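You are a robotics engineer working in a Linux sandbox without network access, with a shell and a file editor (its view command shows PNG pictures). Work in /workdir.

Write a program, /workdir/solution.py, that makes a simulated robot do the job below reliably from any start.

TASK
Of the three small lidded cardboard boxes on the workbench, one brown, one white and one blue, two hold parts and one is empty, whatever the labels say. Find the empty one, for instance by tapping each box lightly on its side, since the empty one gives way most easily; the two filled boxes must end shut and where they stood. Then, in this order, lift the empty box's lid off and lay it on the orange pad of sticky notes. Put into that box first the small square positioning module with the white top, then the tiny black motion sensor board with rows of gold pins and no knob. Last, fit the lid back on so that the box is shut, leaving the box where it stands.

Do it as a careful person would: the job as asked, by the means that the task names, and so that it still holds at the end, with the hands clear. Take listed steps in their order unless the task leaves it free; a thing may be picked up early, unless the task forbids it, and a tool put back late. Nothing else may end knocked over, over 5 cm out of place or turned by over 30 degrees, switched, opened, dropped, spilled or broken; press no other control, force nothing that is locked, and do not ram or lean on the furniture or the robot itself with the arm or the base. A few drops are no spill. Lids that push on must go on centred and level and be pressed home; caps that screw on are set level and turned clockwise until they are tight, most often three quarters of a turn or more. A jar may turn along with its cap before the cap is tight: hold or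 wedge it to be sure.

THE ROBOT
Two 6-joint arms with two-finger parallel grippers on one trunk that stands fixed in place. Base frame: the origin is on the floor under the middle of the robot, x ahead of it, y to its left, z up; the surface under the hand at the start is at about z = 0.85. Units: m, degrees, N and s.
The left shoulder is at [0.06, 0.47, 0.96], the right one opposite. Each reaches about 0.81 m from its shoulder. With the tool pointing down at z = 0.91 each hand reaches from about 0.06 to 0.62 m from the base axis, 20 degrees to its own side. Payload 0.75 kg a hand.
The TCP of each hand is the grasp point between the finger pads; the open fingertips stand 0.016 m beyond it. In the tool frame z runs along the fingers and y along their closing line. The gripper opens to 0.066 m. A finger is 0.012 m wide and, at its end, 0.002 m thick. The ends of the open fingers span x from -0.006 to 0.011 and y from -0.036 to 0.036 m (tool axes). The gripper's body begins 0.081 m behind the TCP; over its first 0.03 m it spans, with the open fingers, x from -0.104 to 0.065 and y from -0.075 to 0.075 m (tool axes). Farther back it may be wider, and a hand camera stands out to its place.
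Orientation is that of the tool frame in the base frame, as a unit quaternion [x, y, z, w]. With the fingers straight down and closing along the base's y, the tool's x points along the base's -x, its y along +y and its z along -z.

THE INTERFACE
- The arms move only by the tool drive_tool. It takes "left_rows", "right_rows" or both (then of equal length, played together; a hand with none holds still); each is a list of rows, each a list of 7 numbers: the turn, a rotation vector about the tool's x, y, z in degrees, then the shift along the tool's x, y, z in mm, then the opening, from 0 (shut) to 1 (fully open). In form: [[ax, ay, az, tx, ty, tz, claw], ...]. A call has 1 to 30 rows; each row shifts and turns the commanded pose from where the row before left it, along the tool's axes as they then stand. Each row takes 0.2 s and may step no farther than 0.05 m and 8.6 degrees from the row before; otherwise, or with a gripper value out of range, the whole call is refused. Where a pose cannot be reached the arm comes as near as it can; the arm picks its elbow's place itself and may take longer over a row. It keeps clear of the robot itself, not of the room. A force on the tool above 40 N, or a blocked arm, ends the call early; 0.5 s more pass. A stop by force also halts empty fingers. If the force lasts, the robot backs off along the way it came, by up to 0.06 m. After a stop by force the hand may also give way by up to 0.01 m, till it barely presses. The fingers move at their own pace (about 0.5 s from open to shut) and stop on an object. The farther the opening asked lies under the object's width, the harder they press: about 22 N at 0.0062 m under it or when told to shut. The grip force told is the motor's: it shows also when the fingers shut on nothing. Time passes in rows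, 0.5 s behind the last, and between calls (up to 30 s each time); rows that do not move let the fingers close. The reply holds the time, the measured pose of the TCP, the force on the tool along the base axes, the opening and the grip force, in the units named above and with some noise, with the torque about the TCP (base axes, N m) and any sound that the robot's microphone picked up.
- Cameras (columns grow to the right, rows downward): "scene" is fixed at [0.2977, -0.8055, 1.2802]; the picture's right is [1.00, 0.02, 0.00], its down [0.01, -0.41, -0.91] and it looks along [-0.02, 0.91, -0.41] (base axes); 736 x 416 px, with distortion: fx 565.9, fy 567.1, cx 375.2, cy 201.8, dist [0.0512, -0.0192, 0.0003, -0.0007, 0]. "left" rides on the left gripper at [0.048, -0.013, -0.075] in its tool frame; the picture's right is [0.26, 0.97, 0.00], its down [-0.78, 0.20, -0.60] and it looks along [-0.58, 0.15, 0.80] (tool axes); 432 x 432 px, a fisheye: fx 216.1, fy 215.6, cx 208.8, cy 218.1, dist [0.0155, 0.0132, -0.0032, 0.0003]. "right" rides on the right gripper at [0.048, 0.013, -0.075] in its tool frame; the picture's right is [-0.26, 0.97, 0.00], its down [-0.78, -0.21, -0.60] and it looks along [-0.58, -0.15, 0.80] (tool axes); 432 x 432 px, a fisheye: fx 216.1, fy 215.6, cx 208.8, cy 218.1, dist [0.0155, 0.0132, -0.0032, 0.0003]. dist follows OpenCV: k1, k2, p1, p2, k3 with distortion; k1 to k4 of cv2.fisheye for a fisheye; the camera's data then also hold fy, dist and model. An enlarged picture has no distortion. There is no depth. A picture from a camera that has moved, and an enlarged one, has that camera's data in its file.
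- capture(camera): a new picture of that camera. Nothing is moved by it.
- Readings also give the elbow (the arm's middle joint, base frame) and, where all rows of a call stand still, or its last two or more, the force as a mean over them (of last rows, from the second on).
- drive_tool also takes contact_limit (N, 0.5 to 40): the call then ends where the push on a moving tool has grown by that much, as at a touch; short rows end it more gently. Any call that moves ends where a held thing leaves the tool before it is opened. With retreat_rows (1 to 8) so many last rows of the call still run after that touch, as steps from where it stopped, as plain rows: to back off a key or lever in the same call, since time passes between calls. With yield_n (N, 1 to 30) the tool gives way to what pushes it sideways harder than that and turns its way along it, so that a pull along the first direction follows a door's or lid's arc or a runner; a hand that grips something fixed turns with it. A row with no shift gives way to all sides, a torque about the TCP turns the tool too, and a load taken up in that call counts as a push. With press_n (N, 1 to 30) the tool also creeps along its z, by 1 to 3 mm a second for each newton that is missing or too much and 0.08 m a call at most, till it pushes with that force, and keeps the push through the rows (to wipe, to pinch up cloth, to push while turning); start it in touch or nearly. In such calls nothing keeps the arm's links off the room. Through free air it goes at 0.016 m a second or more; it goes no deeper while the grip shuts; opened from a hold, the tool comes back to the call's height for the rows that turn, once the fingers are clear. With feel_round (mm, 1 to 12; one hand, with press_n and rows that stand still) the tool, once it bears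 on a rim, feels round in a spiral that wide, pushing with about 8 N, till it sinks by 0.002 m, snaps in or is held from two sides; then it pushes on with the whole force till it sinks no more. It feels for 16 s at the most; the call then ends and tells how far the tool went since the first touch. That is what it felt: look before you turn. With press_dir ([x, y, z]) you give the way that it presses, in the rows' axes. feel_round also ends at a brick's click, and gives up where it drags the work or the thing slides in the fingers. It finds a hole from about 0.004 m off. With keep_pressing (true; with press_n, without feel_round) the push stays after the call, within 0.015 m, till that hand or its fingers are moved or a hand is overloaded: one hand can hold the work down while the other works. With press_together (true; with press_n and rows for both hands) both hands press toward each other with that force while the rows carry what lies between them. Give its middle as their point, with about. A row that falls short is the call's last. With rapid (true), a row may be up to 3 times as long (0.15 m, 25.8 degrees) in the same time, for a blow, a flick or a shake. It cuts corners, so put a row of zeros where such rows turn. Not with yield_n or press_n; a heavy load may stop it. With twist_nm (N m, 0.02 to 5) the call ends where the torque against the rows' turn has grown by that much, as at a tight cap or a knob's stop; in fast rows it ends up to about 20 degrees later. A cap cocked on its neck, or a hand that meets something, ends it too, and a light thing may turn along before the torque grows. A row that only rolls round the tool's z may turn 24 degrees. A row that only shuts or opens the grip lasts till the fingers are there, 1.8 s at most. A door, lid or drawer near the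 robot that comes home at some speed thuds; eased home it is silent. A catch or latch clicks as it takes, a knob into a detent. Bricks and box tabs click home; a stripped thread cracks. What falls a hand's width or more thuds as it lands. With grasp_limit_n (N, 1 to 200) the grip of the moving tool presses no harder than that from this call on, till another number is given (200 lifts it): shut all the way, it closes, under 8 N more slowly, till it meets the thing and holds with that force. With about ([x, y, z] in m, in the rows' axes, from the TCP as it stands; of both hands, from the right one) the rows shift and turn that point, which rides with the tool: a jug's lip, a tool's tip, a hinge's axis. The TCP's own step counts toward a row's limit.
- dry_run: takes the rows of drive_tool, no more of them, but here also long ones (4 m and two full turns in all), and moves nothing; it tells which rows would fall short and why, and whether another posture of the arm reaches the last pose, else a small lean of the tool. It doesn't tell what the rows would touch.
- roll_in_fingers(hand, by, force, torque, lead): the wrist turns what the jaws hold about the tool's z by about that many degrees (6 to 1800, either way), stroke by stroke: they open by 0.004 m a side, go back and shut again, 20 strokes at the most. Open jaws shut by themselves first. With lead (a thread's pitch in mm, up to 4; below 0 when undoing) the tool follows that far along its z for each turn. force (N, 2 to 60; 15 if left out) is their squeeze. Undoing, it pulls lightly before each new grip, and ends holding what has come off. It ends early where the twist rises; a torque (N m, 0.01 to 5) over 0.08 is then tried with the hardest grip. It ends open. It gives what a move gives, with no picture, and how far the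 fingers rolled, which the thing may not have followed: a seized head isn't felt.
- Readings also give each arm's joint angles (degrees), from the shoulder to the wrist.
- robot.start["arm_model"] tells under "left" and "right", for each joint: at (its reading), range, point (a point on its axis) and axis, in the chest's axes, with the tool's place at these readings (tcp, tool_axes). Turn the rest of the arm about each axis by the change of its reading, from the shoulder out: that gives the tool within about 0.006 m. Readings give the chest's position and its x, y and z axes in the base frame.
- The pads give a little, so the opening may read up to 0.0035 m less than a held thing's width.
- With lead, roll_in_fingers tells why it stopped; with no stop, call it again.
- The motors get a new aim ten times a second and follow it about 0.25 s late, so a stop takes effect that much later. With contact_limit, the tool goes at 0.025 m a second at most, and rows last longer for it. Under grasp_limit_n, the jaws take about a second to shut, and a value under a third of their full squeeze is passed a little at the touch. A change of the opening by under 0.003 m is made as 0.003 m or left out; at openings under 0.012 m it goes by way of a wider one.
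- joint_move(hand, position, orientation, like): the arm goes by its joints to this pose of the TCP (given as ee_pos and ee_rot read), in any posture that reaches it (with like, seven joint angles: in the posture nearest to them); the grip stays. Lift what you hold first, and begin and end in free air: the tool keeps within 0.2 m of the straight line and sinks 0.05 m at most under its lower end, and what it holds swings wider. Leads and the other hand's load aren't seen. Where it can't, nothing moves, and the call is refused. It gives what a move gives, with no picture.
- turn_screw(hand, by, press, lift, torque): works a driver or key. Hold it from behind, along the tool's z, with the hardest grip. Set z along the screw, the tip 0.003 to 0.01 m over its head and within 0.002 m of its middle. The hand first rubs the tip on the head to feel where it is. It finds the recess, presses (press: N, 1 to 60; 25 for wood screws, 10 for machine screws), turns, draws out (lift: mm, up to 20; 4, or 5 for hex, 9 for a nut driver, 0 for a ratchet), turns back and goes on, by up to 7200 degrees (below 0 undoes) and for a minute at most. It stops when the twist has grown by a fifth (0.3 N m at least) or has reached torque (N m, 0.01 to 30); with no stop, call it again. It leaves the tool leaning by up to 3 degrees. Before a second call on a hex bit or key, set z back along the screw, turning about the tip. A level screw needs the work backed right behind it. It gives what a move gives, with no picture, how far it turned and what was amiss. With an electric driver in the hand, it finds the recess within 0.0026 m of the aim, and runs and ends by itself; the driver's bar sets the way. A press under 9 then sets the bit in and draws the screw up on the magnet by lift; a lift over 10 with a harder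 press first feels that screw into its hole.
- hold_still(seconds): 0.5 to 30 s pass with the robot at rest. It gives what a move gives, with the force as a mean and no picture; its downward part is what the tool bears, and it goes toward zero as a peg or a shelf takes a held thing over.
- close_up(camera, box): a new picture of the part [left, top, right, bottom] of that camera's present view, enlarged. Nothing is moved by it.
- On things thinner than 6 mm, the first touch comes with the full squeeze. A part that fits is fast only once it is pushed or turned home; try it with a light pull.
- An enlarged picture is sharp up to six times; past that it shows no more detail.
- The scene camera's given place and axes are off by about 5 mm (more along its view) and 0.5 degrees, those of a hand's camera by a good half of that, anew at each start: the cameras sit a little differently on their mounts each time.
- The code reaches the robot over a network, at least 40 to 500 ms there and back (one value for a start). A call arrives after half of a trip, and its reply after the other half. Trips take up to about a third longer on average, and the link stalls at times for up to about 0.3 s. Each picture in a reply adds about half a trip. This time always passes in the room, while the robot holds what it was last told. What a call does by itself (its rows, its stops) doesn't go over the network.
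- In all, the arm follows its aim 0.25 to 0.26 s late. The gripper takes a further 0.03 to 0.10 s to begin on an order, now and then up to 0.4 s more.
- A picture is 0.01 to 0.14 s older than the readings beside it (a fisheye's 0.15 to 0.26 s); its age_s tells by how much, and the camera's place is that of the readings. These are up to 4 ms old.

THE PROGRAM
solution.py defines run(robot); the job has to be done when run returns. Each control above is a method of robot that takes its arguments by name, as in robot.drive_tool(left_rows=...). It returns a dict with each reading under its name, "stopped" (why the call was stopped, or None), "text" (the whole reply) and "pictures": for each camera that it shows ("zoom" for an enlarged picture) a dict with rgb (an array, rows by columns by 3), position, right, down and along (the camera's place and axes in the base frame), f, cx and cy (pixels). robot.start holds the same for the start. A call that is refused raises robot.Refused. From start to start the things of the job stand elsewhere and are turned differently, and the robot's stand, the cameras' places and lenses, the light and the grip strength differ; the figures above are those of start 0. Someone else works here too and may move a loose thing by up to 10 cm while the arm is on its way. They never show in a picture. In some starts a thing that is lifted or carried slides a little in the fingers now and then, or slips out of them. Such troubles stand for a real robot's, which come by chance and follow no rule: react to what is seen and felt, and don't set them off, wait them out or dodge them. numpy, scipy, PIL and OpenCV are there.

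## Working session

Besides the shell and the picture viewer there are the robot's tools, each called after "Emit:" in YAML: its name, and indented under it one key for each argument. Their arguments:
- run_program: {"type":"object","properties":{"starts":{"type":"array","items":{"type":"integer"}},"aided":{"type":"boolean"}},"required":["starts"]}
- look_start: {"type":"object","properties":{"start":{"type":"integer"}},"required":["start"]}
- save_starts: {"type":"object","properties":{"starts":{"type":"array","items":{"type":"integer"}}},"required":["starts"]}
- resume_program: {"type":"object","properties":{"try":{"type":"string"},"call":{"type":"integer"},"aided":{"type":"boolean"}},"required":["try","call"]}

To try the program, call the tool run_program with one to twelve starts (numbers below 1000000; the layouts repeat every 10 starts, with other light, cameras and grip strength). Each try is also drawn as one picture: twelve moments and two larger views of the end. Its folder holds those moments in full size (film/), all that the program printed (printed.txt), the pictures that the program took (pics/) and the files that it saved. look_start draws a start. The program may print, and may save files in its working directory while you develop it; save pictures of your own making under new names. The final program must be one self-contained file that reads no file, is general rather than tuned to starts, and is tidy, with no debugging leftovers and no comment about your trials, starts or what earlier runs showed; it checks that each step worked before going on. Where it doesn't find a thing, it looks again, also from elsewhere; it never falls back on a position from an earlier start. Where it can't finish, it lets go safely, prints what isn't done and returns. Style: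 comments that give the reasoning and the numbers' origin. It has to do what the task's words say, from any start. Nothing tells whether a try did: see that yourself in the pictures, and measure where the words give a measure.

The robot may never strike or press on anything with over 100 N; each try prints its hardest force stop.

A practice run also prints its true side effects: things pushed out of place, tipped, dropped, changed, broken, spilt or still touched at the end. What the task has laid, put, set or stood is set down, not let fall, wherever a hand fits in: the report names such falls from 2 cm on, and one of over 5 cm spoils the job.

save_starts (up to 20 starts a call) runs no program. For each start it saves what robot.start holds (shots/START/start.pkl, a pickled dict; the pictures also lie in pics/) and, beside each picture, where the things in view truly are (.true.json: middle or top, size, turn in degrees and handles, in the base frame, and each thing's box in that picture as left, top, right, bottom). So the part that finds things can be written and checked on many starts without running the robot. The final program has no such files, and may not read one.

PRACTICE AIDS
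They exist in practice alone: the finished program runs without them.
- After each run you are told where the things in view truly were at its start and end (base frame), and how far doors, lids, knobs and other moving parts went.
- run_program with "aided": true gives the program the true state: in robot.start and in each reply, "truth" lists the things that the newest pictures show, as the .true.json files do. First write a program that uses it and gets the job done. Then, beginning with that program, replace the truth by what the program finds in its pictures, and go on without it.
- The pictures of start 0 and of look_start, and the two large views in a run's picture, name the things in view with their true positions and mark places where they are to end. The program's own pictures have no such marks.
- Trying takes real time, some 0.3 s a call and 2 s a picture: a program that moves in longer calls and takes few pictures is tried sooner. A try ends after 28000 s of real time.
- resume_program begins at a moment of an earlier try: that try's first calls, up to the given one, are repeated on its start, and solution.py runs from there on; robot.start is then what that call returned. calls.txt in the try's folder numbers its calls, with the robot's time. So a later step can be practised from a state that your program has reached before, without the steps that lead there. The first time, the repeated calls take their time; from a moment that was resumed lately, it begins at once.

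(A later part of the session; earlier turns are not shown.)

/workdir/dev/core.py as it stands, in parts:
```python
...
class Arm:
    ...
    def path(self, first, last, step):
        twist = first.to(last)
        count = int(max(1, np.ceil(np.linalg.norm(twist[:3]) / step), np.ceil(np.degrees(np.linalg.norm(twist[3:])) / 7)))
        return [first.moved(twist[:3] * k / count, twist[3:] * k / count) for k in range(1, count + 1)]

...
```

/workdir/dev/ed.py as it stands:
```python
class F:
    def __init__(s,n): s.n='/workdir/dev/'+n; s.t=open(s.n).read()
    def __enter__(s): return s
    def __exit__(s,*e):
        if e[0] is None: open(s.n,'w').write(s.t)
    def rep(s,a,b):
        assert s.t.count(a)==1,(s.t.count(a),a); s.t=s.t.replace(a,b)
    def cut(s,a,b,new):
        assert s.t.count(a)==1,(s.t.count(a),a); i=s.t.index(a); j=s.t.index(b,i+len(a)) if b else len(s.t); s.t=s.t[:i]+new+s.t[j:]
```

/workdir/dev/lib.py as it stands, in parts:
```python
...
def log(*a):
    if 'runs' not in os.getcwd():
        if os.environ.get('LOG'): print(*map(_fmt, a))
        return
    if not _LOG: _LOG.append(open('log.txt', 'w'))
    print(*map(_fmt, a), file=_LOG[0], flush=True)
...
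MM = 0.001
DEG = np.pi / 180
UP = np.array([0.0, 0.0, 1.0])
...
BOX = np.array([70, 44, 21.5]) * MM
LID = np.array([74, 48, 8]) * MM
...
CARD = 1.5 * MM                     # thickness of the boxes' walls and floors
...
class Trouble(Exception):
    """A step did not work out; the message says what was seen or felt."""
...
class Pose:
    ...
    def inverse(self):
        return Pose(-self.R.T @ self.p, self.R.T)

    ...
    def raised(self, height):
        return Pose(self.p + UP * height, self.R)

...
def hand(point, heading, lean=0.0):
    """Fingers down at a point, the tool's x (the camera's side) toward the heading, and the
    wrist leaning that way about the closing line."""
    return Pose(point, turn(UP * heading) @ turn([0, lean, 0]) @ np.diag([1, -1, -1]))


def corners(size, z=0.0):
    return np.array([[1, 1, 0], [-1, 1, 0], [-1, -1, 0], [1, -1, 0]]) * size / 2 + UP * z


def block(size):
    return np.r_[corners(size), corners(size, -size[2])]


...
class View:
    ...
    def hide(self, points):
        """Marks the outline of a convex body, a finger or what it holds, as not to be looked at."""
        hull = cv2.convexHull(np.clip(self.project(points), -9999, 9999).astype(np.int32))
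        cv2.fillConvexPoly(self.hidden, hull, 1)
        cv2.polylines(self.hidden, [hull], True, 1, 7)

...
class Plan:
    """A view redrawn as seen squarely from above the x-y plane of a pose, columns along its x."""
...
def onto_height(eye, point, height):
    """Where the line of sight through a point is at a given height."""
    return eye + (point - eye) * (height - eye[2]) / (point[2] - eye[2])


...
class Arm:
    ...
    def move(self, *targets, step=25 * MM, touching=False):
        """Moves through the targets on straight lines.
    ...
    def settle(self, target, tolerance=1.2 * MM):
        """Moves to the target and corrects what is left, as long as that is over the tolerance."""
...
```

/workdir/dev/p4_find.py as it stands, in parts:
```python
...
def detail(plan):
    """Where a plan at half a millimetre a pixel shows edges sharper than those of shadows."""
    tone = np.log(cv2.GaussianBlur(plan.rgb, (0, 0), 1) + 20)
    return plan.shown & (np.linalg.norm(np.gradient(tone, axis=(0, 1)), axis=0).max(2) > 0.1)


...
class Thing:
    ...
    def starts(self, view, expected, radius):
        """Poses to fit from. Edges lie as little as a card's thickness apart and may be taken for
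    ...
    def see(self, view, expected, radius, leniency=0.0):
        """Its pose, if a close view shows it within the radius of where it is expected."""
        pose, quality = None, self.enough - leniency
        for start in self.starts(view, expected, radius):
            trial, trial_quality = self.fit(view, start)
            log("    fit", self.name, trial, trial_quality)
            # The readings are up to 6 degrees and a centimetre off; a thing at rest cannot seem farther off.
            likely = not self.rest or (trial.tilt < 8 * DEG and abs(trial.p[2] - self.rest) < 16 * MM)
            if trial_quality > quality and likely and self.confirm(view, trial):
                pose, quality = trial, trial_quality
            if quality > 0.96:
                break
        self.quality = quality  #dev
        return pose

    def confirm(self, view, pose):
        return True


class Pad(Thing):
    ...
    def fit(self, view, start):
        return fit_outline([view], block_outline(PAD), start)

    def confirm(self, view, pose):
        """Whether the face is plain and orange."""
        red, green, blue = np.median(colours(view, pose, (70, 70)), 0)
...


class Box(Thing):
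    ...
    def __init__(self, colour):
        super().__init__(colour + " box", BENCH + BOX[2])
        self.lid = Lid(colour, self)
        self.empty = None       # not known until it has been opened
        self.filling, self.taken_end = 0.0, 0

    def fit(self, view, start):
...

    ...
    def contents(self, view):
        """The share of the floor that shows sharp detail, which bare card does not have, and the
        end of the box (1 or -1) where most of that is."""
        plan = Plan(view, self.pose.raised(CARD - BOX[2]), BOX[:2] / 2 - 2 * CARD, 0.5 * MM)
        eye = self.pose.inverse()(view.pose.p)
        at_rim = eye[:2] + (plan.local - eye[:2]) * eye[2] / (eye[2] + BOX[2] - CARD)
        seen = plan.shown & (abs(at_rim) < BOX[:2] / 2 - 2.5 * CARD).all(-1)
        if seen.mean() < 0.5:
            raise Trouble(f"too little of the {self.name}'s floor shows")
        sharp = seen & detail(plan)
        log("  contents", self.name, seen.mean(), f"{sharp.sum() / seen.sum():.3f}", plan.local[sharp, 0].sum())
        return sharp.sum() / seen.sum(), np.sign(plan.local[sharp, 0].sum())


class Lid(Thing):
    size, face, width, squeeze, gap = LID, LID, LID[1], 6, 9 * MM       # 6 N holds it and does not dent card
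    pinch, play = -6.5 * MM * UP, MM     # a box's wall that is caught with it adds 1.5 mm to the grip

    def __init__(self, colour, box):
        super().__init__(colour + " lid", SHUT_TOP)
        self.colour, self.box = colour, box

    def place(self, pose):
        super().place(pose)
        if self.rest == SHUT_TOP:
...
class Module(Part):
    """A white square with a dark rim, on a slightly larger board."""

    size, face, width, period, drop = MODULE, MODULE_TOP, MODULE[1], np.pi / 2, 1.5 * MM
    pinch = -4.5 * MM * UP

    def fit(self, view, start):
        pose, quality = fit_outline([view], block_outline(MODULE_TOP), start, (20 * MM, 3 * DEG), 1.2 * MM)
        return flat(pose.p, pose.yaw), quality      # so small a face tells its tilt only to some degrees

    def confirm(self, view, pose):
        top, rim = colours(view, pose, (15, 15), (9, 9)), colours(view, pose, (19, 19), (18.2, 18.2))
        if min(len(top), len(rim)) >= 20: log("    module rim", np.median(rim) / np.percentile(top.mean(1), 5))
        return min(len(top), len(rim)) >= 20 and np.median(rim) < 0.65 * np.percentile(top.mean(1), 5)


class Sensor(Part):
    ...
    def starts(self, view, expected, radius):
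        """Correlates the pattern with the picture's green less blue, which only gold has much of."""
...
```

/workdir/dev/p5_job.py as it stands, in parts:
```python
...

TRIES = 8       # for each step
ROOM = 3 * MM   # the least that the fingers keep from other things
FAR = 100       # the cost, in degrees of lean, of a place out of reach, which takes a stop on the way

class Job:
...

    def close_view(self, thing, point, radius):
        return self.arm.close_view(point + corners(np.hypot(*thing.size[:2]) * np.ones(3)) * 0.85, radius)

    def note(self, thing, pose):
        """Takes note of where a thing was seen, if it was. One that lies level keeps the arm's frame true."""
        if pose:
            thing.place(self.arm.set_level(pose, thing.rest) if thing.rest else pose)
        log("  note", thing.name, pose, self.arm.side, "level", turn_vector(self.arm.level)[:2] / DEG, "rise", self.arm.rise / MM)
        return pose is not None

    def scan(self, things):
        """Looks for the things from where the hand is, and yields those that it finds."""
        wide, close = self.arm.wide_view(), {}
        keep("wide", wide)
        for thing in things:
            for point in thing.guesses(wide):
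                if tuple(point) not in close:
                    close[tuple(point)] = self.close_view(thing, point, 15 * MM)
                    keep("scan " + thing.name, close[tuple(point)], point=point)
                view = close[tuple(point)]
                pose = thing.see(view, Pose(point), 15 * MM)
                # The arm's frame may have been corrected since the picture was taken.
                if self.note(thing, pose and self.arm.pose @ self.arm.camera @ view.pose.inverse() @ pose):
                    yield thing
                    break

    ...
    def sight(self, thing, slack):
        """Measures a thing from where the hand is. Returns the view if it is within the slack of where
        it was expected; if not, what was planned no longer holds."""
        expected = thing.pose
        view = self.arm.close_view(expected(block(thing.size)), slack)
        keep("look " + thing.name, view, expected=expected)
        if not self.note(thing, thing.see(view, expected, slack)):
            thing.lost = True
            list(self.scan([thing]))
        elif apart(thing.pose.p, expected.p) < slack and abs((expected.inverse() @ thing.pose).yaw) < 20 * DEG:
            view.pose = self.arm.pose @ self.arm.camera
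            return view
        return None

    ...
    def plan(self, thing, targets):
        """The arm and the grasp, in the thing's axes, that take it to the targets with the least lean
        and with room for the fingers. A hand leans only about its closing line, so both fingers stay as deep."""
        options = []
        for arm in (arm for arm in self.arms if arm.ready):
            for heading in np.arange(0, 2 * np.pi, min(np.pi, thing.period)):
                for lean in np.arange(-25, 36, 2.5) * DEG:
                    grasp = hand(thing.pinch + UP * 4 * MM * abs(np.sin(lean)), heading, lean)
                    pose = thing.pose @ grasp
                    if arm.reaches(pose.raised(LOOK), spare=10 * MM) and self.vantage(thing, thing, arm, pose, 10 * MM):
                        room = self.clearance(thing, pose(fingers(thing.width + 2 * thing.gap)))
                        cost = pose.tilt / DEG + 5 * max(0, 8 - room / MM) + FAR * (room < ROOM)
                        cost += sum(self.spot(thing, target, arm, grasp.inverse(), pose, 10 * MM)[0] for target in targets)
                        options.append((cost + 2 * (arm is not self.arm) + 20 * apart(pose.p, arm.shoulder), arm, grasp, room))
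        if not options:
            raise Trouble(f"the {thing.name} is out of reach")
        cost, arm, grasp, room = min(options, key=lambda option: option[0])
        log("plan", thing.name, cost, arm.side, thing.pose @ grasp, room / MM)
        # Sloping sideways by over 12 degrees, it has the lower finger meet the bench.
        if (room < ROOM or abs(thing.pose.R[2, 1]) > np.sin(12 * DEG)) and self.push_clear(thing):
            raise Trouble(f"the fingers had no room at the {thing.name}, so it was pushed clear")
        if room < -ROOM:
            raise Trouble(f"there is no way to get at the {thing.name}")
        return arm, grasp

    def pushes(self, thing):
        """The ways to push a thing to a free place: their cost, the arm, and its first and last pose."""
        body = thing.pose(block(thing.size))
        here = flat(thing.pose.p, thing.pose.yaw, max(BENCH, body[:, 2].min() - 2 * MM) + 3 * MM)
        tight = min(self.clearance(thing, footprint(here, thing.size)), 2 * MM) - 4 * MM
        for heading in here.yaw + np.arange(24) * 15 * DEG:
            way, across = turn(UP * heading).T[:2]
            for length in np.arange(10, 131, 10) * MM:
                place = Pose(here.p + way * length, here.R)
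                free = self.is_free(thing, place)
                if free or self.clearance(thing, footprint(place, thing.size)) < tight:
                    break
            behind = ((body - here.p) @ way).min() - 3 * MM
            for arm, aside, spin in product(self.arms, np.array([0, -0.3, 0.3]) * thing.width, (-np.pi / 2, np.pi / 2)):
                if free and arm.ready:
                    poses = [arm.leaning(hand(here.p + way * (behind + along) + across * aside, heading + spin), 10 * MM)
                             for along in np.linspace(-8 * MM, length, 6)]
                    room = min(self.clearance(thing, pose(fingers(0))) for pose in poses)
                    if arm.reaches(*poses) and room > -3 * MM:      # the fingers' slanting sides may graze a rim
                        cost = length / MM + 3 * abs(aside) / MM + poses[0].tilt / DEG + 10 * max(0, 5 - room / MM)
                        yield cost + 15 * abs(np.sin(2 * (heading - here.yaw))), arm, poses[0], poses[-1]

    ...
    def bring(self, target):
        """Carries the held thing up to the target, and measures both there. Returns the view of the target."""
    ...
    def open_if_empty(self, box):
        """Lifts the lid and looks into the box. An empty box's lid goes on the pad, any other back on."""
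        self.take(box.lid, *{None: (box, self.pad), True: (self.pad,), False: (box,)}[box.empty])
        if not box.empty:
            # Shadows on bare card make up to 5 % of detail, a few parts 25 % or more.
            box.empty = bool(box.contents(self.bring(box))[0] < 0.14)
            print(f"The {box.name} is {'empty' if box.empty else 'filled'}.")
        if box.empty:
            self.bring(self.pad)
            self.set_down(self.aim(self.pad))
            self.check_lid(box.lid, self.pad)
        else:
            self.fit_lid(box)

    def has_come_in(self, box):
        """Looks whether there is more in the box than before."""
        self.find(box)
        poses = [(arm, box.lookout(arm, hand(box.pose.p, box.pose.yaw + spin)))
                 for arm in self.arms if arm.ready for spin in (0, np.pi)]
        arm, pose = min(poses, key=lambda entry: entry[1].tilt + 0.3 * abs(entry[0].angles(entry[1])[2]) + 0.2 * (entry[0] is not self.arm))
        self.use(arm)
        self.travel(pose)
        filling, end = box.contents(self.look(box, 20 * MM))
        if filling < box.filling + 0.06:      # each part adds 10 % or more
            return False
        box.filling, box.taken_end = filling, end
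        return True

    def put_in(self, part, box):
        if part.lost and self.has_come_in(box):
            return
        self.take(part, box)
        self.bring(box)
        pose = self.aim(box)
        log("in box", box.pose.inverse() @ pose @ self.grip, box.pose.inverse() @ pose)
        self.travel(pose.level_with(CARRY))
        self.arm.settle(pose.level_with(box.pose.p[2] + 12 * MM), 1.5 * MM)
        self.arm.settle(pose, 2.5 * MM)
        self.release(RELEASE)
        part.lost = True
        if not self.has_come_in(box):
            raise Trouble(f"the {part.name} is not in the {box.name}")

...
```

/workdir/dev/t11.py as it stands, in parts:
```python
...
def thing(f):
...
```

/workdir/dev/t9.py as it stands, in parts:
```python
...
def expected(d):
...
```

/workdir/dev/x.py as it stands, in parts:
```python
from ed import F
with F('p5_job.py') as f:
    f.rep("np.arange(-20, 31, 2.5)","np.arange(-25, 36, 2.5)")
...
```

```bash
cd /workdir/dev && cat > /tmp/e1.py <<'EOF'
import sys; sys.path.insert(0,'/workdir/dev')
from ed import F
with F('p4_find.py') as f:
    f.cut("        pose, quality = None, self.enough - leniency\n","    def confirm(self, view, pose):\n        return True",
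'''        best, best_merit = None, 0
        for start in self.starts(view, expected, radius):
            pose, quality = self.fit(view, start)
            log("    fit", self.name, pose, quality)
            # The readings are up to 6 degrees and a centimetre off; a thing at rest cannot seem farther off.
            likely = not self.rest or (pose.tilt < 8 * DEG and abs(pose.p[2] - self.rest) < 16 * MM)
            # Where a side is hidden, an outline of the wrong scale fits as well, at another height.
            merit = quality - 0.01 * min(10, abs(pose.p[2] - expected.p[2]) / MM)
            if quality > self.enough - leniency and merit > best_merit and likely and self.confirm(view, pose):
                best, best_merit = pose, merit
                if quality > 0.96:
                    break
        return best

''')
    f.rep("self.filling, self.taken_end = 0.0, 0","self.filling, self.taken_end = np.array([0.0, 1.0]), 0      # as last told by contents()")
    f.cut('        """The share of the floor that shows sharp detail','        plan = Plan(view, self.pose.raised(CARD - BOX[2])',
'''        """The shares of the floor that show sharp detail, which bare card does not have, and that are
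        very dark; and the end of the box (1 or -1) where most of the detail is."""
''')
    f.cut("        sharp = seen & detail(plan)\n","\n\nclass Lid",
'''        sharp, grey = seen & detail(plan), plan.rgb.mean(2)
        dark = seen & (grey < 0.4 * np.percentile(grey[seen], 70))
        log("  contents", self.name, seen.mean(), f"{sharp.sum() / seen.sum():.3f} {dark.sum() / seen.sum():.3f}", plan.local[sharp, 0].sum())
        return np.array([sharp.sum(), dark.sum()]) / seen.sum(), np.sign(plan.local[sharp, 0].sum())
''')
    f.rep("    pinch = -4.5 * MM * UP\n","    pinch = -4.5 * MM * UP\n    enough = 0.7        # beside a box, the wall hides one side\n")
with F('p5_job.py') as f:
    f.rep("TRIES = 8       # for each step\nROOM = 3 * MM   # the least that the fingers keep from other things\nFAR = 100       #",
          "TRIES = 12          # for each step\nROOM = 1.5 * MM     # the least that the fingers keep from other things\nFAR = 100           #")
    f.cut("    def close_view(self, thing, point, radius):","    def note(",
'''    def close_view(self, thing, points, margin):
        """An enlarged picture of where a thing is thought to be. A box hides a part behind it."""
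        view = self.arm.close_view(points, margin)
        for box in (box for box in self.boxes if box.pose and thing in self.parts):
            crossing = box.pose.inverse()(onto_height(view.pose.p, points.mean(0), box.pose.p[2]))
            if (abs(crossing) > LID / 2)[:2].any():
                view.hide(box.pose(corners(BOX)))
        return view

''')
    f.rep("close[tuple(point)] = self.close_view(thing, point, 15 * MM)",
          "around = point + corners(0.85 * np.hypot(*thing.size[:2]))\n                    close[tuple(point)] = self.close_view(thing, around, 15 * MM)")
    f.rep("view = self.arm.close_view(expected(block(thing.size)), slack)","view = self.close_view(thing, expected(block(thing.size)), slack)")
    f.rep("grasp = hand(thing.pinch + UP * 4 * MM * abs(np.sin(lean)), heading, lean)",
          "grasp = hand(thing.pinch + UP * (4 * MM * abs(np.sin(lean)) + 0.6 * thing.gap * slope), heading, lean)")
    f.rep('''both fingers stay as deep."""
        options = []
''','''both fingers stay as deep."""
        options, slope = [], abs(thing.pose.R[2, 1])
''')
    f.rep("# Sloping sideways by over 12 degrees, it has the lower finger meet the bench.\n        if (room < ROOM or abs(thing.pose.R[2, 1]) > np.sin(12 * DEG)) and",
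          "# Sloping sideways by over 16 degrees, it has the lower finger meet the bench.\n        if (room < ROOM or slope > np.sin(16 * DEG)) and")
    f.rep("if room < -ROOM:","if room < -3 * MM:")
    f.rep("room > -3 * MM:      # the fingers' slanting","room > -1.5 * MM:      # the fingers' slanting")
    f.rep("box.empty = bool(box.contents(self.bring(box))[0] < 0.14)","box.empty = bool(box.contents(self.bring(box))[0][0] < 0.14)")
    f.rep("        if filling < box.filling + 0.06:      # each part adds 10 % or more\n",
          "        # Each part adds 10 % or more of detail; the sensor, if it fell upside down, as much of darkness.\n        if all(filling < box.filling + [0.06, 0.09]):\n")
    f.rep("        self.arm.settle(pose, 2.5 * MM)\n",
'''        # It may come to rest on the other part, if that lies amiss, but not on the rim.
        if abs(self.arm.move(pose, step=10 * MM, touching=True)[2]) > 8 * MM:
            raise Trouble(f"the {part.name} does not go into the {box.name}")
''')
EOF
python3 /tmp/e1.py && sh build.sh && python3 -c "import lib" && grep -n "quality" t1[1-8].py | head; cat t15.py t12.py t13.py
```

```text
t11.py:1:# refit all stored looks; print quality and deviation from expected
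t11.py:17:            if p: p=p.spun_toward(e,t.period); d=e.to(p); out+=f' | q{t.quality:.2f} {d[:3]/MM} {d[3:]/DEG}'
t13.py:1:# all scan views x one thing kind: quality for true and false places
t13.py:10:    return f,apart(pt,L[kind]),p,t.quality
t14.py:15:    p=b.see(v,flat(e.p,e.yaw,.8715),.015); print(f[22:-9],p and (f'{b.quality:.2f}',share(v,p)))
import sys,glob,re
for r in sys.argv[1:]:
  for d in sorted(glob.glob(f'/workdir/runs/{r}*')):
    L=[l.rstrip() for l in open(d+'/log.txt') if not l.startswith('    ')]
    for i,l in enumerate(L):
        if l.startswith('check') :
            j=max(k for k in range(i) if L[k].startswith('regard'))
            ms=[re.search(r'\[(.*)\]',x).group(1).split() for x in L[j:i] if 'miss' in x]
            if len(ms)<8: continue
            pl=[x for x in L[:i] if x.startswith('plan')][-1].split()
            bad='BAD' if i+1<len(L) and 'TROUBLE' in L[i+1] else '   '
            f=lambda m:'('+','.join(f'{float(x):.0f}' for x in m)+')'
            print(d[-1],l.split()[1][:2],pl[4][0],bad,' '.join(f(m) for m in ms[-7:-1]).replace('-0','0'), 'z',L[j].split('<[')[1].split(']')[0].split()[-1])
from v import *
import lib
ims=[]
for r,n in(('018_start1','49'),('018_start1','69'),('016_start0','69')):
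    f=files(r,n)[0]; v,k=load(f); e=k['expected']
    rim=[[a,c] for a,c in zip(sides(BOX),sides(BOX-2*CARD))]
    sc,p0=find_rectangles(v,e.p,.02,BOX-2*CARD,.6*MM)[0]; p0=p0.spun_toward(e)
    p,q=fit_outline([v],lambda *_:rim,p0,reach=2*MM)
    pe,qe=fit_outline([v],lambda *_:rim,e,reach=2*MM)
    print(sc,e.to(p0)[:3]/MM,e.to(p0)[3:]/DEG,q,qe,e.to(pe)[:3]/MM,e.to(pe)[3:]/DEG)
    S=1.5; i=cv2.resize(v.rgb[...,::-1].astype(np.uint8),None,fx=S,fy=S,interpolation=cv2.INTER_CUBIC)
    for P,c in((p0,(255,0,0)),(p,(0,0,255))):
      for g in rim:
        for ed in g:
            for u in v.project(P(np.linspace(*ed,12))): cv2.circle(i,((u+.5)*S-.5).round().astype(int).tolist(),1,c,-1)
    ims.append(i)
mont(ims,3,'m1.png')
# all scan views x one thing kind: quality for true and false places
from v import *
from lay import layout
import lib,time,multiprocessing as mp
kind=sys.argv[1]
def mk(): return Pad('pad',.86) if kind=='pad' else Module('m') if kind=='module' else Sensor('s') if kind=='sensor' else Box(kind).lid
def job(f):
    v,k=load(f); t=mk(); t.enough=.5; L=layout(int(f.split('start')[1].split('/')[0])); pt=k['point']
    p=t.see(v,Pose(pt),.015)
    return f,apart(pt,L[kind]),p,t.quality
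fs=[f for r in sys.argv[3:] for f in sorted(glob.glob(f'/workdir/runs/{r}*/views/*scan*{sys.argv[2]}*'))]
print(len(fs))
for f,d,p,q in mp.Pool(2).map(job,fs):
    if p or d<.025: print(f.split('runs/')[1].replace('/views','')[:16],f'd{d*1000:4.0f} q{q:.2f}',p and lib._fmt(p))
```

Emit:
run_program:
  starts: [10,11,12,13,14,15,17,18,19,26]

```text
start 10: the program ran to its end; ended at 650 s after 263 calls; force stops 0; side effects: none; picture: runs/032_start10/film.png
truly, at the start (base frame, m): box lid middle [0.43, -0.017, 0.869], turned -90.0 degrees; sticky notes middle [0.384, -0.257, 0.855], turned 122.0 degrees; positioning module middle [0.415, 0.071, 0.853], turned 20.0 degrees; parts box middle [0.43, -0.017, 0.861], turned -90.0 degrees; motion sensor board middle [0.426, -0.13, 0.856], turned 70.0 degrees; box lid middle [0.3, -0.017, 0.869], turned -90.0 degrees; box lid middle [0.33, 0.143, 0.869], turned -90.0 degrees; parts box middle [0.3, -0.017, 0.861], turned -90.0 degrees; parts box middle [0.33, 0.143, 0.861], turned -90.0 degrees; encoder knob middle [0.559, 0.019, 0.875], turned to 0.0 degrees (shut 0.0, open 360.0); black lead middle [0.549, -0.033, 0.864]; red lead middle [0.553, 0.145, 0.865]; protective film middle [0.563, 0.062, 0.86], turned -88.0 degrees; display module middle [0.563, 0.066, 0.854], turned -88.0 degrees; rotary encoder middle [0.563, 0.019, 0.859], turned -87.0 degrees; charger board middle [0.566, 0.04, 0.854], turned -89.0 degrees
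truly, at the end (base frame, m): box lid middle [0.386, -0.256, 0.864], turned -58.0 degrees; sticky notes middle [0.384, -0.257, 0.855], turned 122.0 degrees; positioning module middle [0.418, 0.11, 0.853], turned -14.0 degrees; parts box middle [0.43, -0.017, 0.861], turned -90.0 degrees; motion sensor board middle [0.426, -0.13, 0.856], turned 70.0 degrees; box lid middle [0.33, 0.143, 0.869], turned -90.0 degrees; probe lead middle [0.592, 0.524, 0.857]; solder wire middle [0.588, -0.602, 0.876]; brass tip cleaner middle [0.61, -0.51, 0.863], turned -90.0 degrees; iron cord middle [0.601, -0.582, 0.857]; solder spool middle [0.62, -0.605, 0.888], turned to -0.0 degrees (shut 0.0, open 360.0); soldering iron middle [0.679, -0.425, 0.891], turned 0.0 degrees; solder reel stand middle [0.62, -0.605, 0.874], turned -90.0 degrees; probe lead middle [0.66, 0.495, 0.86]
truly, parts that move: encoder knob turns from 0 (shut) to 360 (open) degrees: 0 at the start, 0 to 0 on the way, 0 at the end; solder spool turns from 0 (shut) to 360 (open) degrees: -0 at the start, -0 to -0 on the way, -0 at the end; servo tester switch turns from -12 (shut) to 12 (open) degrees: -12 at the start, -12 to -12 on the way, -12 at the end
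The white box is empty.
Trouble: the left arm was stopped: stopped in row 6 (left hand): the held thing left the tool; the commanded pose is now the measured one.
Trouble: the left hand stays 9 mm off its aim.
Trouble: the left hand stays 7 mm off its aim.
Trouble: the left hand stays 6 mm off its aim.
Trouble: the left hand stays 5 mm off its aim.
Trouble: the left hand stays 9 mm off its aim.
Trouble: the left hand stays 7 mm off its aim.
Trouble: the left hand stays 6 mm off its aim.
Trouble: the left hand stays 10 mm off its aim.
Trouble: the left hand stays 10 mm off its aim.
Trouble: the left hand stays 6 mm off its aim.
Trouble: the left hand stays 5 mm off its aim.
Giving up (no success in 12 tries). Not done: put the positioning module in; put the motion sensor board in; fit the lid back on.

start 11: the program ran to its end; ended at 831 s after 414 calls; force stops 0; side effects: none; picture: runs/032_start11/film.png
truly, at the start (base frame, m): box lid middle [0.38, 0.039, 0.869], turned -90.0 degrees; sticky notes middle [0.293, -0.118, 0.855], turned 144.0 degrees; positioning module middle [0.432, 0.132, 0.853], turned -139.0 degrees; parts box middle [0.38, 0.039, 0.861], turned -90.0 degrees; motion sensor board middle [0.378, -0.123, 0.856], turned 39.0 degrees; box lid middle [0.28, 0.199, 0.869], turned -90.0 degrees; parts box middle [0.28, 0.199, 0.861], turned -90.0 degrees; box lid middle [0.25, 0.039, 0.869], turned -90.0 degrees; parts box middle [0.25, 0.039, 0.861], turned -90.0 degrees; red lead middle [0.503, 0.095, 0.865]; black lead middle [0.499, -0.083, 0.864]; encoder knob middle [0.509, -0.031, 0.875], turned to 0.0 degrees (shut 0.0, open 360.0); display module middle [0.513, 0.016, 0.854], turned -88.0 degrees; protective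 film middle [0.513, 0.012, 0.86], turned -88.0 degrees; rotary encoder middle [0.513, -0.031, 0.859], turned -87.0 degrees; charger board middle [0.516, -0.01, 0.854], turned -89.0 degrees
truly, at the end (base frame, m): box lid middle [0.386, 0.047, 0.869], turned -88.0 degrees; sticky notes middle [0.293, -0.118, 0.855], turned 144.0 degrees; positioning module middle [0.389, 0.056, 0.855], turned -177.0 degrees; parts box middle [0.387, 0.046, 0.861], turned -88.0 degrees; box lid middle [0.28, 0.199, 0.869], turned -90.0 degrees; parts box middle [0.28, 0.199, 0.861], turned -90.0 degrees; brass tip cleaner middle [0.56, -0.56, 0.863], turned -90.0 degrees; solder wire middle [0.538, -0.652, 0.876]; soldering iron middle [0.629, -0.475, 0.891], turned 0.0 degrees; iron cord middle [0.551, -0.632, 0.857]; solder spool middle [0.57, -0.655, 0.888], turned to -0.0 degrees (shut 0.0, open 360.0); solder reel stand middle [0.57, -0.655, 0.874], turned -90.0 degrees; header board middle [0.63, -0.345, 0.858], turned -90.0 degrees; servo plug middle [0.573, -0.236, 0.853], turned 0.0 degrees; iron rest middle [0.657, -0.475, 0.876], turned -90.0 degrees
truly, parts that move: encoder knob turns from 0 (shut) to 360 (open) degrees: 0 at the start, 0 to 0 on the way, 0 at the end; solder spool turns from 0 (shut) to 360 (open) degrees: -0 at the start, -0 to -0 on the way, -0 at the end; plus contact spring slides from 0 (shut) to 2 (open) mm: -0 at the start, -0 to -0 on the way, -0 at the end; servo tester switch turns from -12 (shut) to 12 (open) degrees: -12 at the start, -12 to -12 on the way, -12 at the end; servo tester dial turns from -90 (shut) to 90 (open) degrees: 0 at the start, 0 to 0 on the way, 0 at the end; meter dial turns from -60 (shut) to 60 (open) degrees: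 -60 at the start, -60 to -60 on the way, -60 at the end
The white box is empty.
Trouble: the pad of sticky notes is not where it was expected.
Trouble: the pad of sticky notes is not where it was expected.
Trouble: the white lid is not where it was expected.
Trouble: the white lid is not where it was expected.
Trouble: the white lid is not where it was expected.
Trouble: the white lid is not where it was expected.
Trouble: the positioning module is not where it was expected.
Trouble: the white lid does not sit right on the white box.
Done: both parts are in the white box, and it is shut.

start 12: the program ran to its end; ended at 525 s after 254 calls; force stops 0; side effects: none; picture: runs/032_start12/film.png
truly, at the start (base frame, m): 
truly, at the end (base frame, m): box lid middle [0.38, -0.037, 0.869], turned -90.0 degrees; sticky notes middle [0.312, -0.309, 0.855], turned 141.0 degrees; positioning module middle [0.38, -0.048, 0.855], turned 90.0 degrees; parts box middle [0.381, -0.036, 0.861], turned -90.0 degrees; motion sensor board middle [0.379, -0.021, 0.858], turned 179.0 degrees; probe lead middle [0.542, 0.524, 0.857]; brass tip cleaner middle [0.56, -0.51, 0.863], turned -90.0 degrees; solder wire middle [0.538, -0.602, 0.876]; iron cord middle [0.552, -0.582, 0.857]; solder spool middle [0.57, -0.605, 0.888], turned to -0.0 degrees (shut 0.0, open 360.0); box lid middle [0.28, 0.121, 0.869], turned -90.0 degrees; soldering iron middle [0.629, -0.425, 0.891], turned 0.0 degrees; parts box middle [0.28, 0.121, 0.861], turned -90.0 degrees; solder reel stand middle [0.57, -0.605, 0.874], turned -90.0 degrees; probe lead middle [0.61, 0.495, 0.86]; test probe middle [0.615, 0.365, 0.857], turned -90.0 degrees
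truly, parts that move: servo tester switch turns from -12 (shut) to 12 (open) degrees: -12 at the start, -12 to -12 on the way, -12 at the end; servo tester dial turns from -90 (shut) to 90 (open) degrees: 0 at the start, 0 to 0 on the way, 0 at the end; encoder knob turns from 0 (shut) to 360 (open) degrees: 0 at the start, 0 to 0 on the way, 0 at the end; meter dial turns from -60 (shut) to 60 (open) degrees: -60 at the start, -60 to -60 on the way, -60 at the end; solder spool turns from 0 (shut) to 360 (open) degrees: -0 at the start, -0 to -0 on the way, -0 at the end
The white box is empty.
Trouble: the white lid does not sit right on the white box.
Done: both parts are in the white box, and it is shut.

start 13: the program ran to its end; ended at 599 s after 240 calls; force stops 0; side effects: none; picture: runs/032_start13/film.png
truly, at the start (base frame, m): 
truly, at the end (base frame, m): box lid middle [0.38, 0.044, 0.869], turned -90.0 degrees; sticky notes middle [0.256, -0.131, 0.855], turned -22.0 degrees; positioning module middle [0.382, 0.053, 0.855], turned 1.0 degrees; parts box middle [0.38, 0.045, 0.861], turned -90.0 degrees; box lid middle [0.28, 0.204, 0.869], turned -90.0 degrees; parts box middle [0.28, 0.204, 0.861], turned -90.0 degrees; probe lead middle [0.542, 0.474, 0.857]; brass tip cleaner middle [0.56, -0.56, 0.863], turned -90.0 degrees; soldering iron middle [0.629, -0.475, 0.891], turned 0.0 degrees; iron cord middle [0.551, -0.632, 0.857]; probe lead middle [0.61, 0.445, 0.86]; solder spool middle [0.57, -0.655, 0.888], turned to -0.0 degrees (shut 0.0, open 360.0); solder reel stand middle [0.57, -0.655, 0.874], turned -90.0 degrees; test probe middle [0.615, 0.315, 0.857], turned -90.0 degrees; header board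 middle [0.63, -0.345, 0.858], turned -90.0 degrees; servo plug middle [0.573, -0.236, 0.853], turned 0.0 degrees
truly, parts that move: encoder knob turns from 0 (shut) to 360 (open) degrees: 0 at the start, 0 to 0 on the way, 0 at the end; meter dial turns from -60 (shut) to 60 (open) degrees: -60 at the start, -60 to -60 on the way, -60 at the end; solder spool turns from 0 (shut) to 360 (open) degrees: -0 at the start, -0 to -0 on the way, -0 at the end; plus contact spring slides from 0 (shut) to 2 (open) mm: -0 at the start, -0 to -0 on the way, -0 at the end; servo tester switch turns from -12 (shut) to 12 (open) degrees: -12 at the start, -12 to -12 on the way, -12 at the end; servo tester dial turns from -90 (shut) to 90 (open) degrees: 0 at the start, 0 to 0 on the way, 0 at the end
The white box is empty.
Trouble: the positioning module is not where it was expected.
Done: both parts are in the white box, and it is shut.

start 14: the program ran to its end; ended at 391 s after 181 calls; force stops 0; side effects: none; picture: runs/032_start14/film.png
truly, at the start (base frame, m): 
truly, at the end (base frame, m): box lid middle [0.379, 0.111, 0.869], turned -91.0 degrees; sticky notes middle [0.315, -0.007, 0.855], turned -66.0 degrees; positioning module middle [0.382, 0.101, 0.855], turned 179.0 degrees; parts box middle [0.38, 0.11, 0.861], turned -91.0 degrees; motion sensor board middle [0.378, 0.129, 0.858], turned -88.0 degrees; box lid middle [0.28, 0.271, 0.869], turned -90.0 degrees; parts box middle [0.28, 0.271, 0.861], turned -90.0 degrees; probe lead middle [0.542, 0.424, 0.857]; brass tip cleaner middle [0.56, -0.61, 0.863], turned -90.0 degrees; soldering iron middle [0.629, -0.525, 0.891], turned 0.0 degrees; probe lead middle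 [0.61, 0.395, 0.86]; box lid middle [0.25, 0.111, 0.869], turned -90.0 degrees; parts box middle [0.25, 0.111, 0.861], turned -90.0 degrees; solder wire middle [0.538, -0.702, 0.876]; header board middle [0.63, -0.395, 0.858], turned -90.0 degrees; iron cord middle [0.551, -0.682, 0.857]
truly, parts that move: encoder knob turns from 0 (shut) to 360 (open) degrees: 0 at the start, 0 to 0 on the way, 0 at the end
The white box is empty.
Trouble: the left arm was stopped: stopped in row 10 (left hand): the held thing left the tool; the commanded pose is now the measured one.
Done: both parts are in the white box, and it is shut.

start 15: the program ran to its end; ended at 403 s after 235 calls; force stops 0; side effects: none; picture: runs/032_start15/film.png
truly, at the start (base frame, m): 
truly, at the end (base frame, m): box lid middle [0.379, -0.058, 0.869], turned -89.0 degrees; sticky notes middle [0.239, -0.156, 0.855], turned -21.0 degrees; positioning module middle [0.38, -0.068, 0.855], turned 91.0 degrees; parts box middle [0.38, -0.058, 0.861], turned -89.0 degrees; probe lead middle [0.542, 0.524, 0.857]; brass tip cleaner middle [0.56, -0.51, 0.863], turned -90.0 degrees; solder wire middle [0.538, -0.602, 0.876]; iron cord middle [0.552, -0.582, 0.857]; solder spool middle [0.57, -0.605, 0.888], turned to -0.0 degrees (shut 0.0, open 360.0); soldering iron middle [0.629, -0.425, 0.891], turned 0.0 degrees; solder reel stand middle [0.57, -0.605, 0.874], turned -90.0 degrees; probe lead middle [0.61, 0.495, 0.86]; box lid middle [0.28, 0.105, 0.869], turned -90.0 degrees; test probe middle [0.615, 0.365, 0.857], turned -90.0 degrees; parts box middle [0.28, 0.105, 0.861], turned -90.0 degrees; red lead middle [0.503, 0.145, 0.865]
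truly, parts that move: servo tester switch turns from -12 (shut) to 12 (open) degrees: -12 at the start, -12 to -12 on the way, -12 at the end; servo tester dial turns from -90 (shut) to 90 (open) degrees: 0 at the start, 0 to 0 on the way, 0 at the end; solder spool turns from 0 (shut) to 360 (open) degrees: -0 at the start, -0 to -0 on the way, -0 at the end; encoder knob turns from 0 (shut) to 360 (open) degrees: 0 at the start, 0 to 0 on the way, 0 at the end; meter dial turns from -60 (shut) to 60 (open) degrees: -60 at the start, -60 to -60 on the way, -60 at the end
The white box is empty.
Done: both parts are in the white box, and it is shut.

start 17: the program ran to its end; ended at 438 s after 223 calls; force stops 0; side effects: none; picture: runs/032_start17/film.png
truly, at the start (base frame, m): box lid middle [0.38, 0.237, 0.869], turned -90.0 degrees; sticky notes middle [0.238, -0.037, 0.855], turned -9.0 degrees; positioning module middle [0.447, 0.289, 0.853], turned 129.0 degrees; parts box middle [0.38, 0.237, 0.861], turned -90.0 degrees; motion sensor board middle [0.431, 0.107, 0.856], turned -39.0 degrees; brass tip cleaner middle [0.56, -0.51, 0.863], turned -90.0 degrees; solder wire middle [0.538, -0.602, 0.876]; iron cord middle [0.552, -0.582, 0.857]; solder spool middle [0.57, -0.605, 0.888], turned to -0.0 degrees (shut 0.0, open 360.0); soldering iron middle [0.629, -0.425, 0.891], turned 0.0 degrees; box lid middle [0.25, 0.237, 0.869], turned -90.0 degrees; box lid middle [0.28, 0.397, 0.869], turned -90.0 degrees; solder reel stand middle [0.57, -0.605, 0.874], turned -90.0 degrees; parts box middle [0.25, 0.237, 0.861], turned -90.0 degrees; parts box middle [0.28, 0.397, 0.861], turned -90.0 degrees; iron rest middle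 [0.657, -0.425, 0.876], turned -90.0 degrees
truly, at the end (base frame, m): box lid middle [0.38, 0.239, 0.869], turned -90.0 degrees; sticky notes middle [0.238, -0.037, 0.855], turned -9.0 degrees; positioning module middle [0.383, 0.228, 0.855], turned 91.0 degrees; parts box middle [0.381, 0.238, 0.861], turned -90.0 degrees; box lid middle [0.28, 0.397, 0.869], turned -90.0 degrees; parts box middle [0.28, 0.397, 0.861], turned -90.0 degrees; box lid middle [0.25, 0.237, 0.869], turned -90.0 degrees; parts box middle [0.25, 0.237, 0.861], turned -90.0 degrees; probe lead middle [0.542, 0.524, 0.857]; brass tip cleaner middle [0.56, -0.51, 0.863], turned -90.0 degrees; solder wire middle [0.538, -0.602, 0.876]; iron cord middle [0.552, -0.582, 0.857]; solder spool middle [0.57, -0.605, 0.888], turned to -0.0 degrees (shut 0.0, open 360.0); soldering iron middle [0.629, -0.425, 0.891], turned 0.0 degrees; solder reel stand middle [0.57, -0.605, 0.874], turned -90.0 degrees; probe lead middle [0.61, 0.495, 0.86]
truly, parts that move: solder spool turns from 0 (shut) to 360 (open) degrees: -0 at the start, -0 to -0 on the way, -0 at the end; servo tester switch turns from -12 (shut) to 12 (open) degrees: -12 at the start, -12 to -12 on the way, -12 at the end; servo tester dial turns from -90 (shut) to 90 (open) degrees: 0 at the start, 0 to 0 on the way, 0 at the end; encoder knob turns from 0 (shut) to 360 (open) degrees: 0 at the start, 0 to 0 on the way, 0 at the end; minus contact spring slides from 0 (shut) to 2 (open) mm: -0 at the start, -0 to -0 on the way, -0 at the end
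Trouble: the white lid is not where it was expected.
The white box is empty.
Done: both parts are in the white box, and it is shut.

start 18: the program ran to its end; ended at 354 s after 183 calls; force stops 0; side effects: none; picture: runs/032_start18/film.png
truly, at the start (base frame, m): box lid middle [0.38, 0.195, 0.869], turned -90.0 degrees; sticky notes middle [0.293, 0.091, 0.855], turned -40.0 degrees; positioning module middle [0.418, 0.274, 0.853], turned 63.0 degrees; parts box middle [0.38, 0.195, 0.861], turned -90.0 degrees; motion sensor board middle [0.433, 0.158, 0.856], turned -56.0 degrees; brass tip cleaner middle [0.56, -0.56, 0.863], turned -90.0 degrees; soldering iron middle [0.629, -0.475, 0.891], turned 0.0 degrees; iron cord middle [0.552, -0.632, 0.857]; solder spool middle [0.57, -0.655, 0.888], turned to -0.0 degrees (shut 0.0, open 360.0); solder reel stand middle [0.57, -0.655, 0.874], turned -90.0 degrees; box lid middle [0.28, 0.355, 0.869], turned -90.0 degrees; header board middle [0.63, -0.345, 0.858], turned -90.0 degrees; iron rest middle [0.657, -0.475, 0.876], turned -90.0 degrees; box lid middle [0.25, 0.195, 0.869], turned -90.0 degrees; parts box middle [0.28, 0.355, 0.861], turned -90.0 degrees; parts box middle [0.25, 0.195, 0.861], turned -90.0 degrees
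truly, at the end (base frame, m): box lid middle [0.382, 0.194, 0.869], turned -89.0 degrees; sticky notes middle [0.293, 0.091, 0.855], turned -40.0 degrees; positioning module middle [0.378, 0.204, 0.855], turned 93.0 degrees; parts box middle [0.382, 0.193, 0.861], turned -89.0 degrees; motion sensor board middle [0.384, 0.179, 0.858], turned -89.0 degrees; box lid middle [0.28, 0.355, 0.869], turned -90.0 degrees; parts box middle [0.28, 0.355, 0.861], turned -90.0 degrees; box lid middle [0.25, 0.195, 0.869], turned -90.0 degrees; parts box middle [0.25, 0.195, 0.861], turned -90.0 degrees; probe lead middle [0.542, 0.474, 0.857]; brass tip cleaner middle [0.56, -0.56, 0.863], turned -90.0 degrees; soldering iron middle [0.629, -0.475, 0.891], turned 0.0 degrees; iron cord middle [0.552, -0.632, 0.857]; probe lead middle [0.61, 0.445, 0.86]; solder spool middle [0.57, -0.655, 0.888], turned to -0.0 degrees (shut 0.0, open 360.0); solder reel stand middle [0.57, -0.655, 0.874], turned -90.0 degrees
truly, parts that move: solder spool turns from 0 (shut) to 360 (open) degrees: -0 at the start, -0 to -0 on the way, -0 at the end; encoder knob turns from 0 (shut) to 360 (open) degrees: 0 at the start, 0 to 0 on the way, 0 at the end; servo tester switch turns from -12 (shut) to 12 (open) degrees: -12 at the start, -12 to -12 on the way, -12 at the end; servo tester dial turns from -90 (shut) to 90 (open) degrees: 0 at the start, 0 to 0 on the way, 0 at the end; minus contact spring slides from 0 (shut) to 2 (open) mm: -0 at the start, -0 to -0 on the way, -0 at the end
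The white box is empty.
Done: both parts are in the white box, and it is shut.

start 19: the program ran to its end; ended at 588 s after 277 calls; force stops 0; side effects: none; picture: runs/032_start19/film.png
truly, at the start (base frame, m): box lid middle [0.38, -0.19, 0.869], turned -90.0 degrees; sticky notes middle [0.239, -0.439, 0.855], turned -57.0 degrees; positioning module middle [0.434, -0.073, 0.853], turned 37.0 degrees; parts box middle [0.38, -0.19, 0.861], turned -90.0 degrees; motion sensor board middle [0.351, -0.277, 0.856], turned 148.0 degrees; probe lead middle [0.542, 0.424, 0.857]; probe lead middle [0.61, 0.395, 0.86]; box lid middle [0.25, -0.19, 0.869], turned -90.0 degrees; parts box middle [0.25, -0.19, 0.861], turned -90.0 degrees; meter dial middle [0.69, 0.45, 0.89], turned to -60.0 degrees (shut -60.0, open 60.0); test probe middle [0.615, 0.265, 0.857], turned -90.0 degrees; hot plate switch middle [0.641, 0.647, 0.877], turned to -12.0 degrees (shut -12.0, open 12.0); multimeter middle [0.696, 0.45, 0.873], turned -90.0 degrees; test probe middle [0.665, 0.265, 0.857], turned -90.0 degrees; reflow hot plate middle [0.718, 0.605, 0.883], turned -90.0 degrees; box lid middle [0.28, -0.03, 0.869], turned -90.0 degrees
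truly, at the end (base frame, m): box lid middle [0.379, -0.19, 0.869], turned -90.0 degrees; sticky notes middle [0.239, -0.439, 0.855], turned -57.0 degrees; parts box middle [0.379, -0.189, 0.861], turned -90.0 degrees; box lid middle [0.25, -0.19, 0.869], turned -90.0 degrees; probe lead middle [0.542, 0.424, 0.857]; parts box middle [0.25, -0.19, 0.861], turned -90.0 degrees; brass tip cleaner middle [0.56, -0.61, 0.863], turned -90.0 degrees; soldering iron middle [0.629, -0.525, 0.891], turned 0.0 degrees; probe lead middle [0.61, 0.395, 0.86]; header board middle [0.63, -0.395, 0.858], turned -90.0 degrees; iron cord middle [0.551, -0.682, 0.857]; solder spool middle [0.57, -0.705, 0.888], turned to -0.0 degrees (shut 0.0, open 360.0); test probe middle [0.615, 0.265, 0.857], turned -90.0 degrees; solder reel stand middle [0.57, -0.705, 0.874], turned -90.0 degrees; iron rest middle [0.657, -0.525, 0.876], turned -90.0 degrees; black lead middle [0.499, -0.133, 0.864]
truly, parts that move: meter dial turns from -60 (shut) to 60 (open) degrees: -60 at the start, -60 to -60 on the way, -60 at the end; hot plate switch turns from -12 (shut) to 12 (open) degrees: -12 at the start, -12 to -12 on the way, -12 at the end; encoder knob turns from 0 (shut) to 360 (open) degrees: 0 at the start, 0 to 0 on the way, 0 at the end; solder spool turns from 0 (shut) to 360 (open) degrees: -0 at the start, -0 to -0 on the way, -0 at the end; servo tester switch turns from -12 (shut) to 12 (open) degrees: -12 at the start, -12 to -12 on the way, -12 at the end; servo tester dial turns from -90 (shut) to 90 (open) degrees: 0 at the start, 0 to 0 on the way, 0 at the end
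The white box is empty.
Trouble: the positioning module is not where it was expected.
Trouble: the right arm was stopped: stopped in row 15 (right hand): the held thing left the tool; the commanded pose is now the measured one.
Trouble: the right hand stays 4 mm off its aim.
Trouble: the right arm was stopped: stopped in row 17 (right hand): the held thing left the tool; the commanded pose is now the measured one.
Trouble: the fingers had no room at the white lid, so it was pushed clear.
Done: both parts are in the white box, and it is shut.

start 26: the program ran to its end; ended at 457 s after 231 calls; force stops 0; side effects: none; picture: runs/032_start26/film.png
truly, at the start (base frame, m): 
truly, at the end (base frame, m): box lid middle [0.378, 0.188, 0.869], turned -91.0 degrees; sticky notes middle [0.305, 0.008, 0.855], turned -172.0 degrees; parts box middle [0.379, 0.187, 0.861], turned -91.0 degrees; box lid middle [0.28, 0.351, 0.869], turned -90.0 degrees; parts box middle [0.28, 0.351, 0.861], turned -90.0 degrees; box lid middle [0.25, 0.191, 0.869], turned -90.0 degrees; parts box middle [0.25, 0.191, 0.861], turned -90.0 degrees; probe lead middle [0.542, 0.474, 0.857]; brass tip cleaner middle [0.56, -0.56, 0.863], turned -90.0 degrees; soldering iron middle [0.629, -0.475, 0.891], turned 0.0 degrees; iron cord middle [0.551, -0.632, 0.857]; probe lead middle [0.61, 0.445, 0.86]; solder spool middle [0.57, -0.655, 0.888], turned to -0.0 degrees (shut 0.0, open 360.0); solder reel stand middle [0.57, -0.655, 0.874], turned -90.0 degrees; test probe middle [0.615, 0.315, 0.857], turned -90.0 degrees; header board middle [0.63, -0.345, 0.858], turned -90.0 degrees
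truly, parts that move: meter dial turns from -60 (shut) to 60 (open) degrees: -60 at the start, -60 to -60 on the way, -60 at the end; encoder knob turns from 0 (shut) to 360 (open) degrees: 0 at the start, 0 to 0 on the way, 0 at the end; solder spool turns from 0 (shut) to 360 (open) degrees: -0 at the start, -0 to -0 on the way, -0 at the end
The white box is empty.
Trouble: the white lid does not sit right on the white box.
Trouble: the white lid is not where it was expected.
Trouble: the white lid is not where it was expected.
Trouble: the white lid is not where it was expected.
Trouble: the white lid is not where it was expected.
Done: both parts are in the white box, and it is shut.
```

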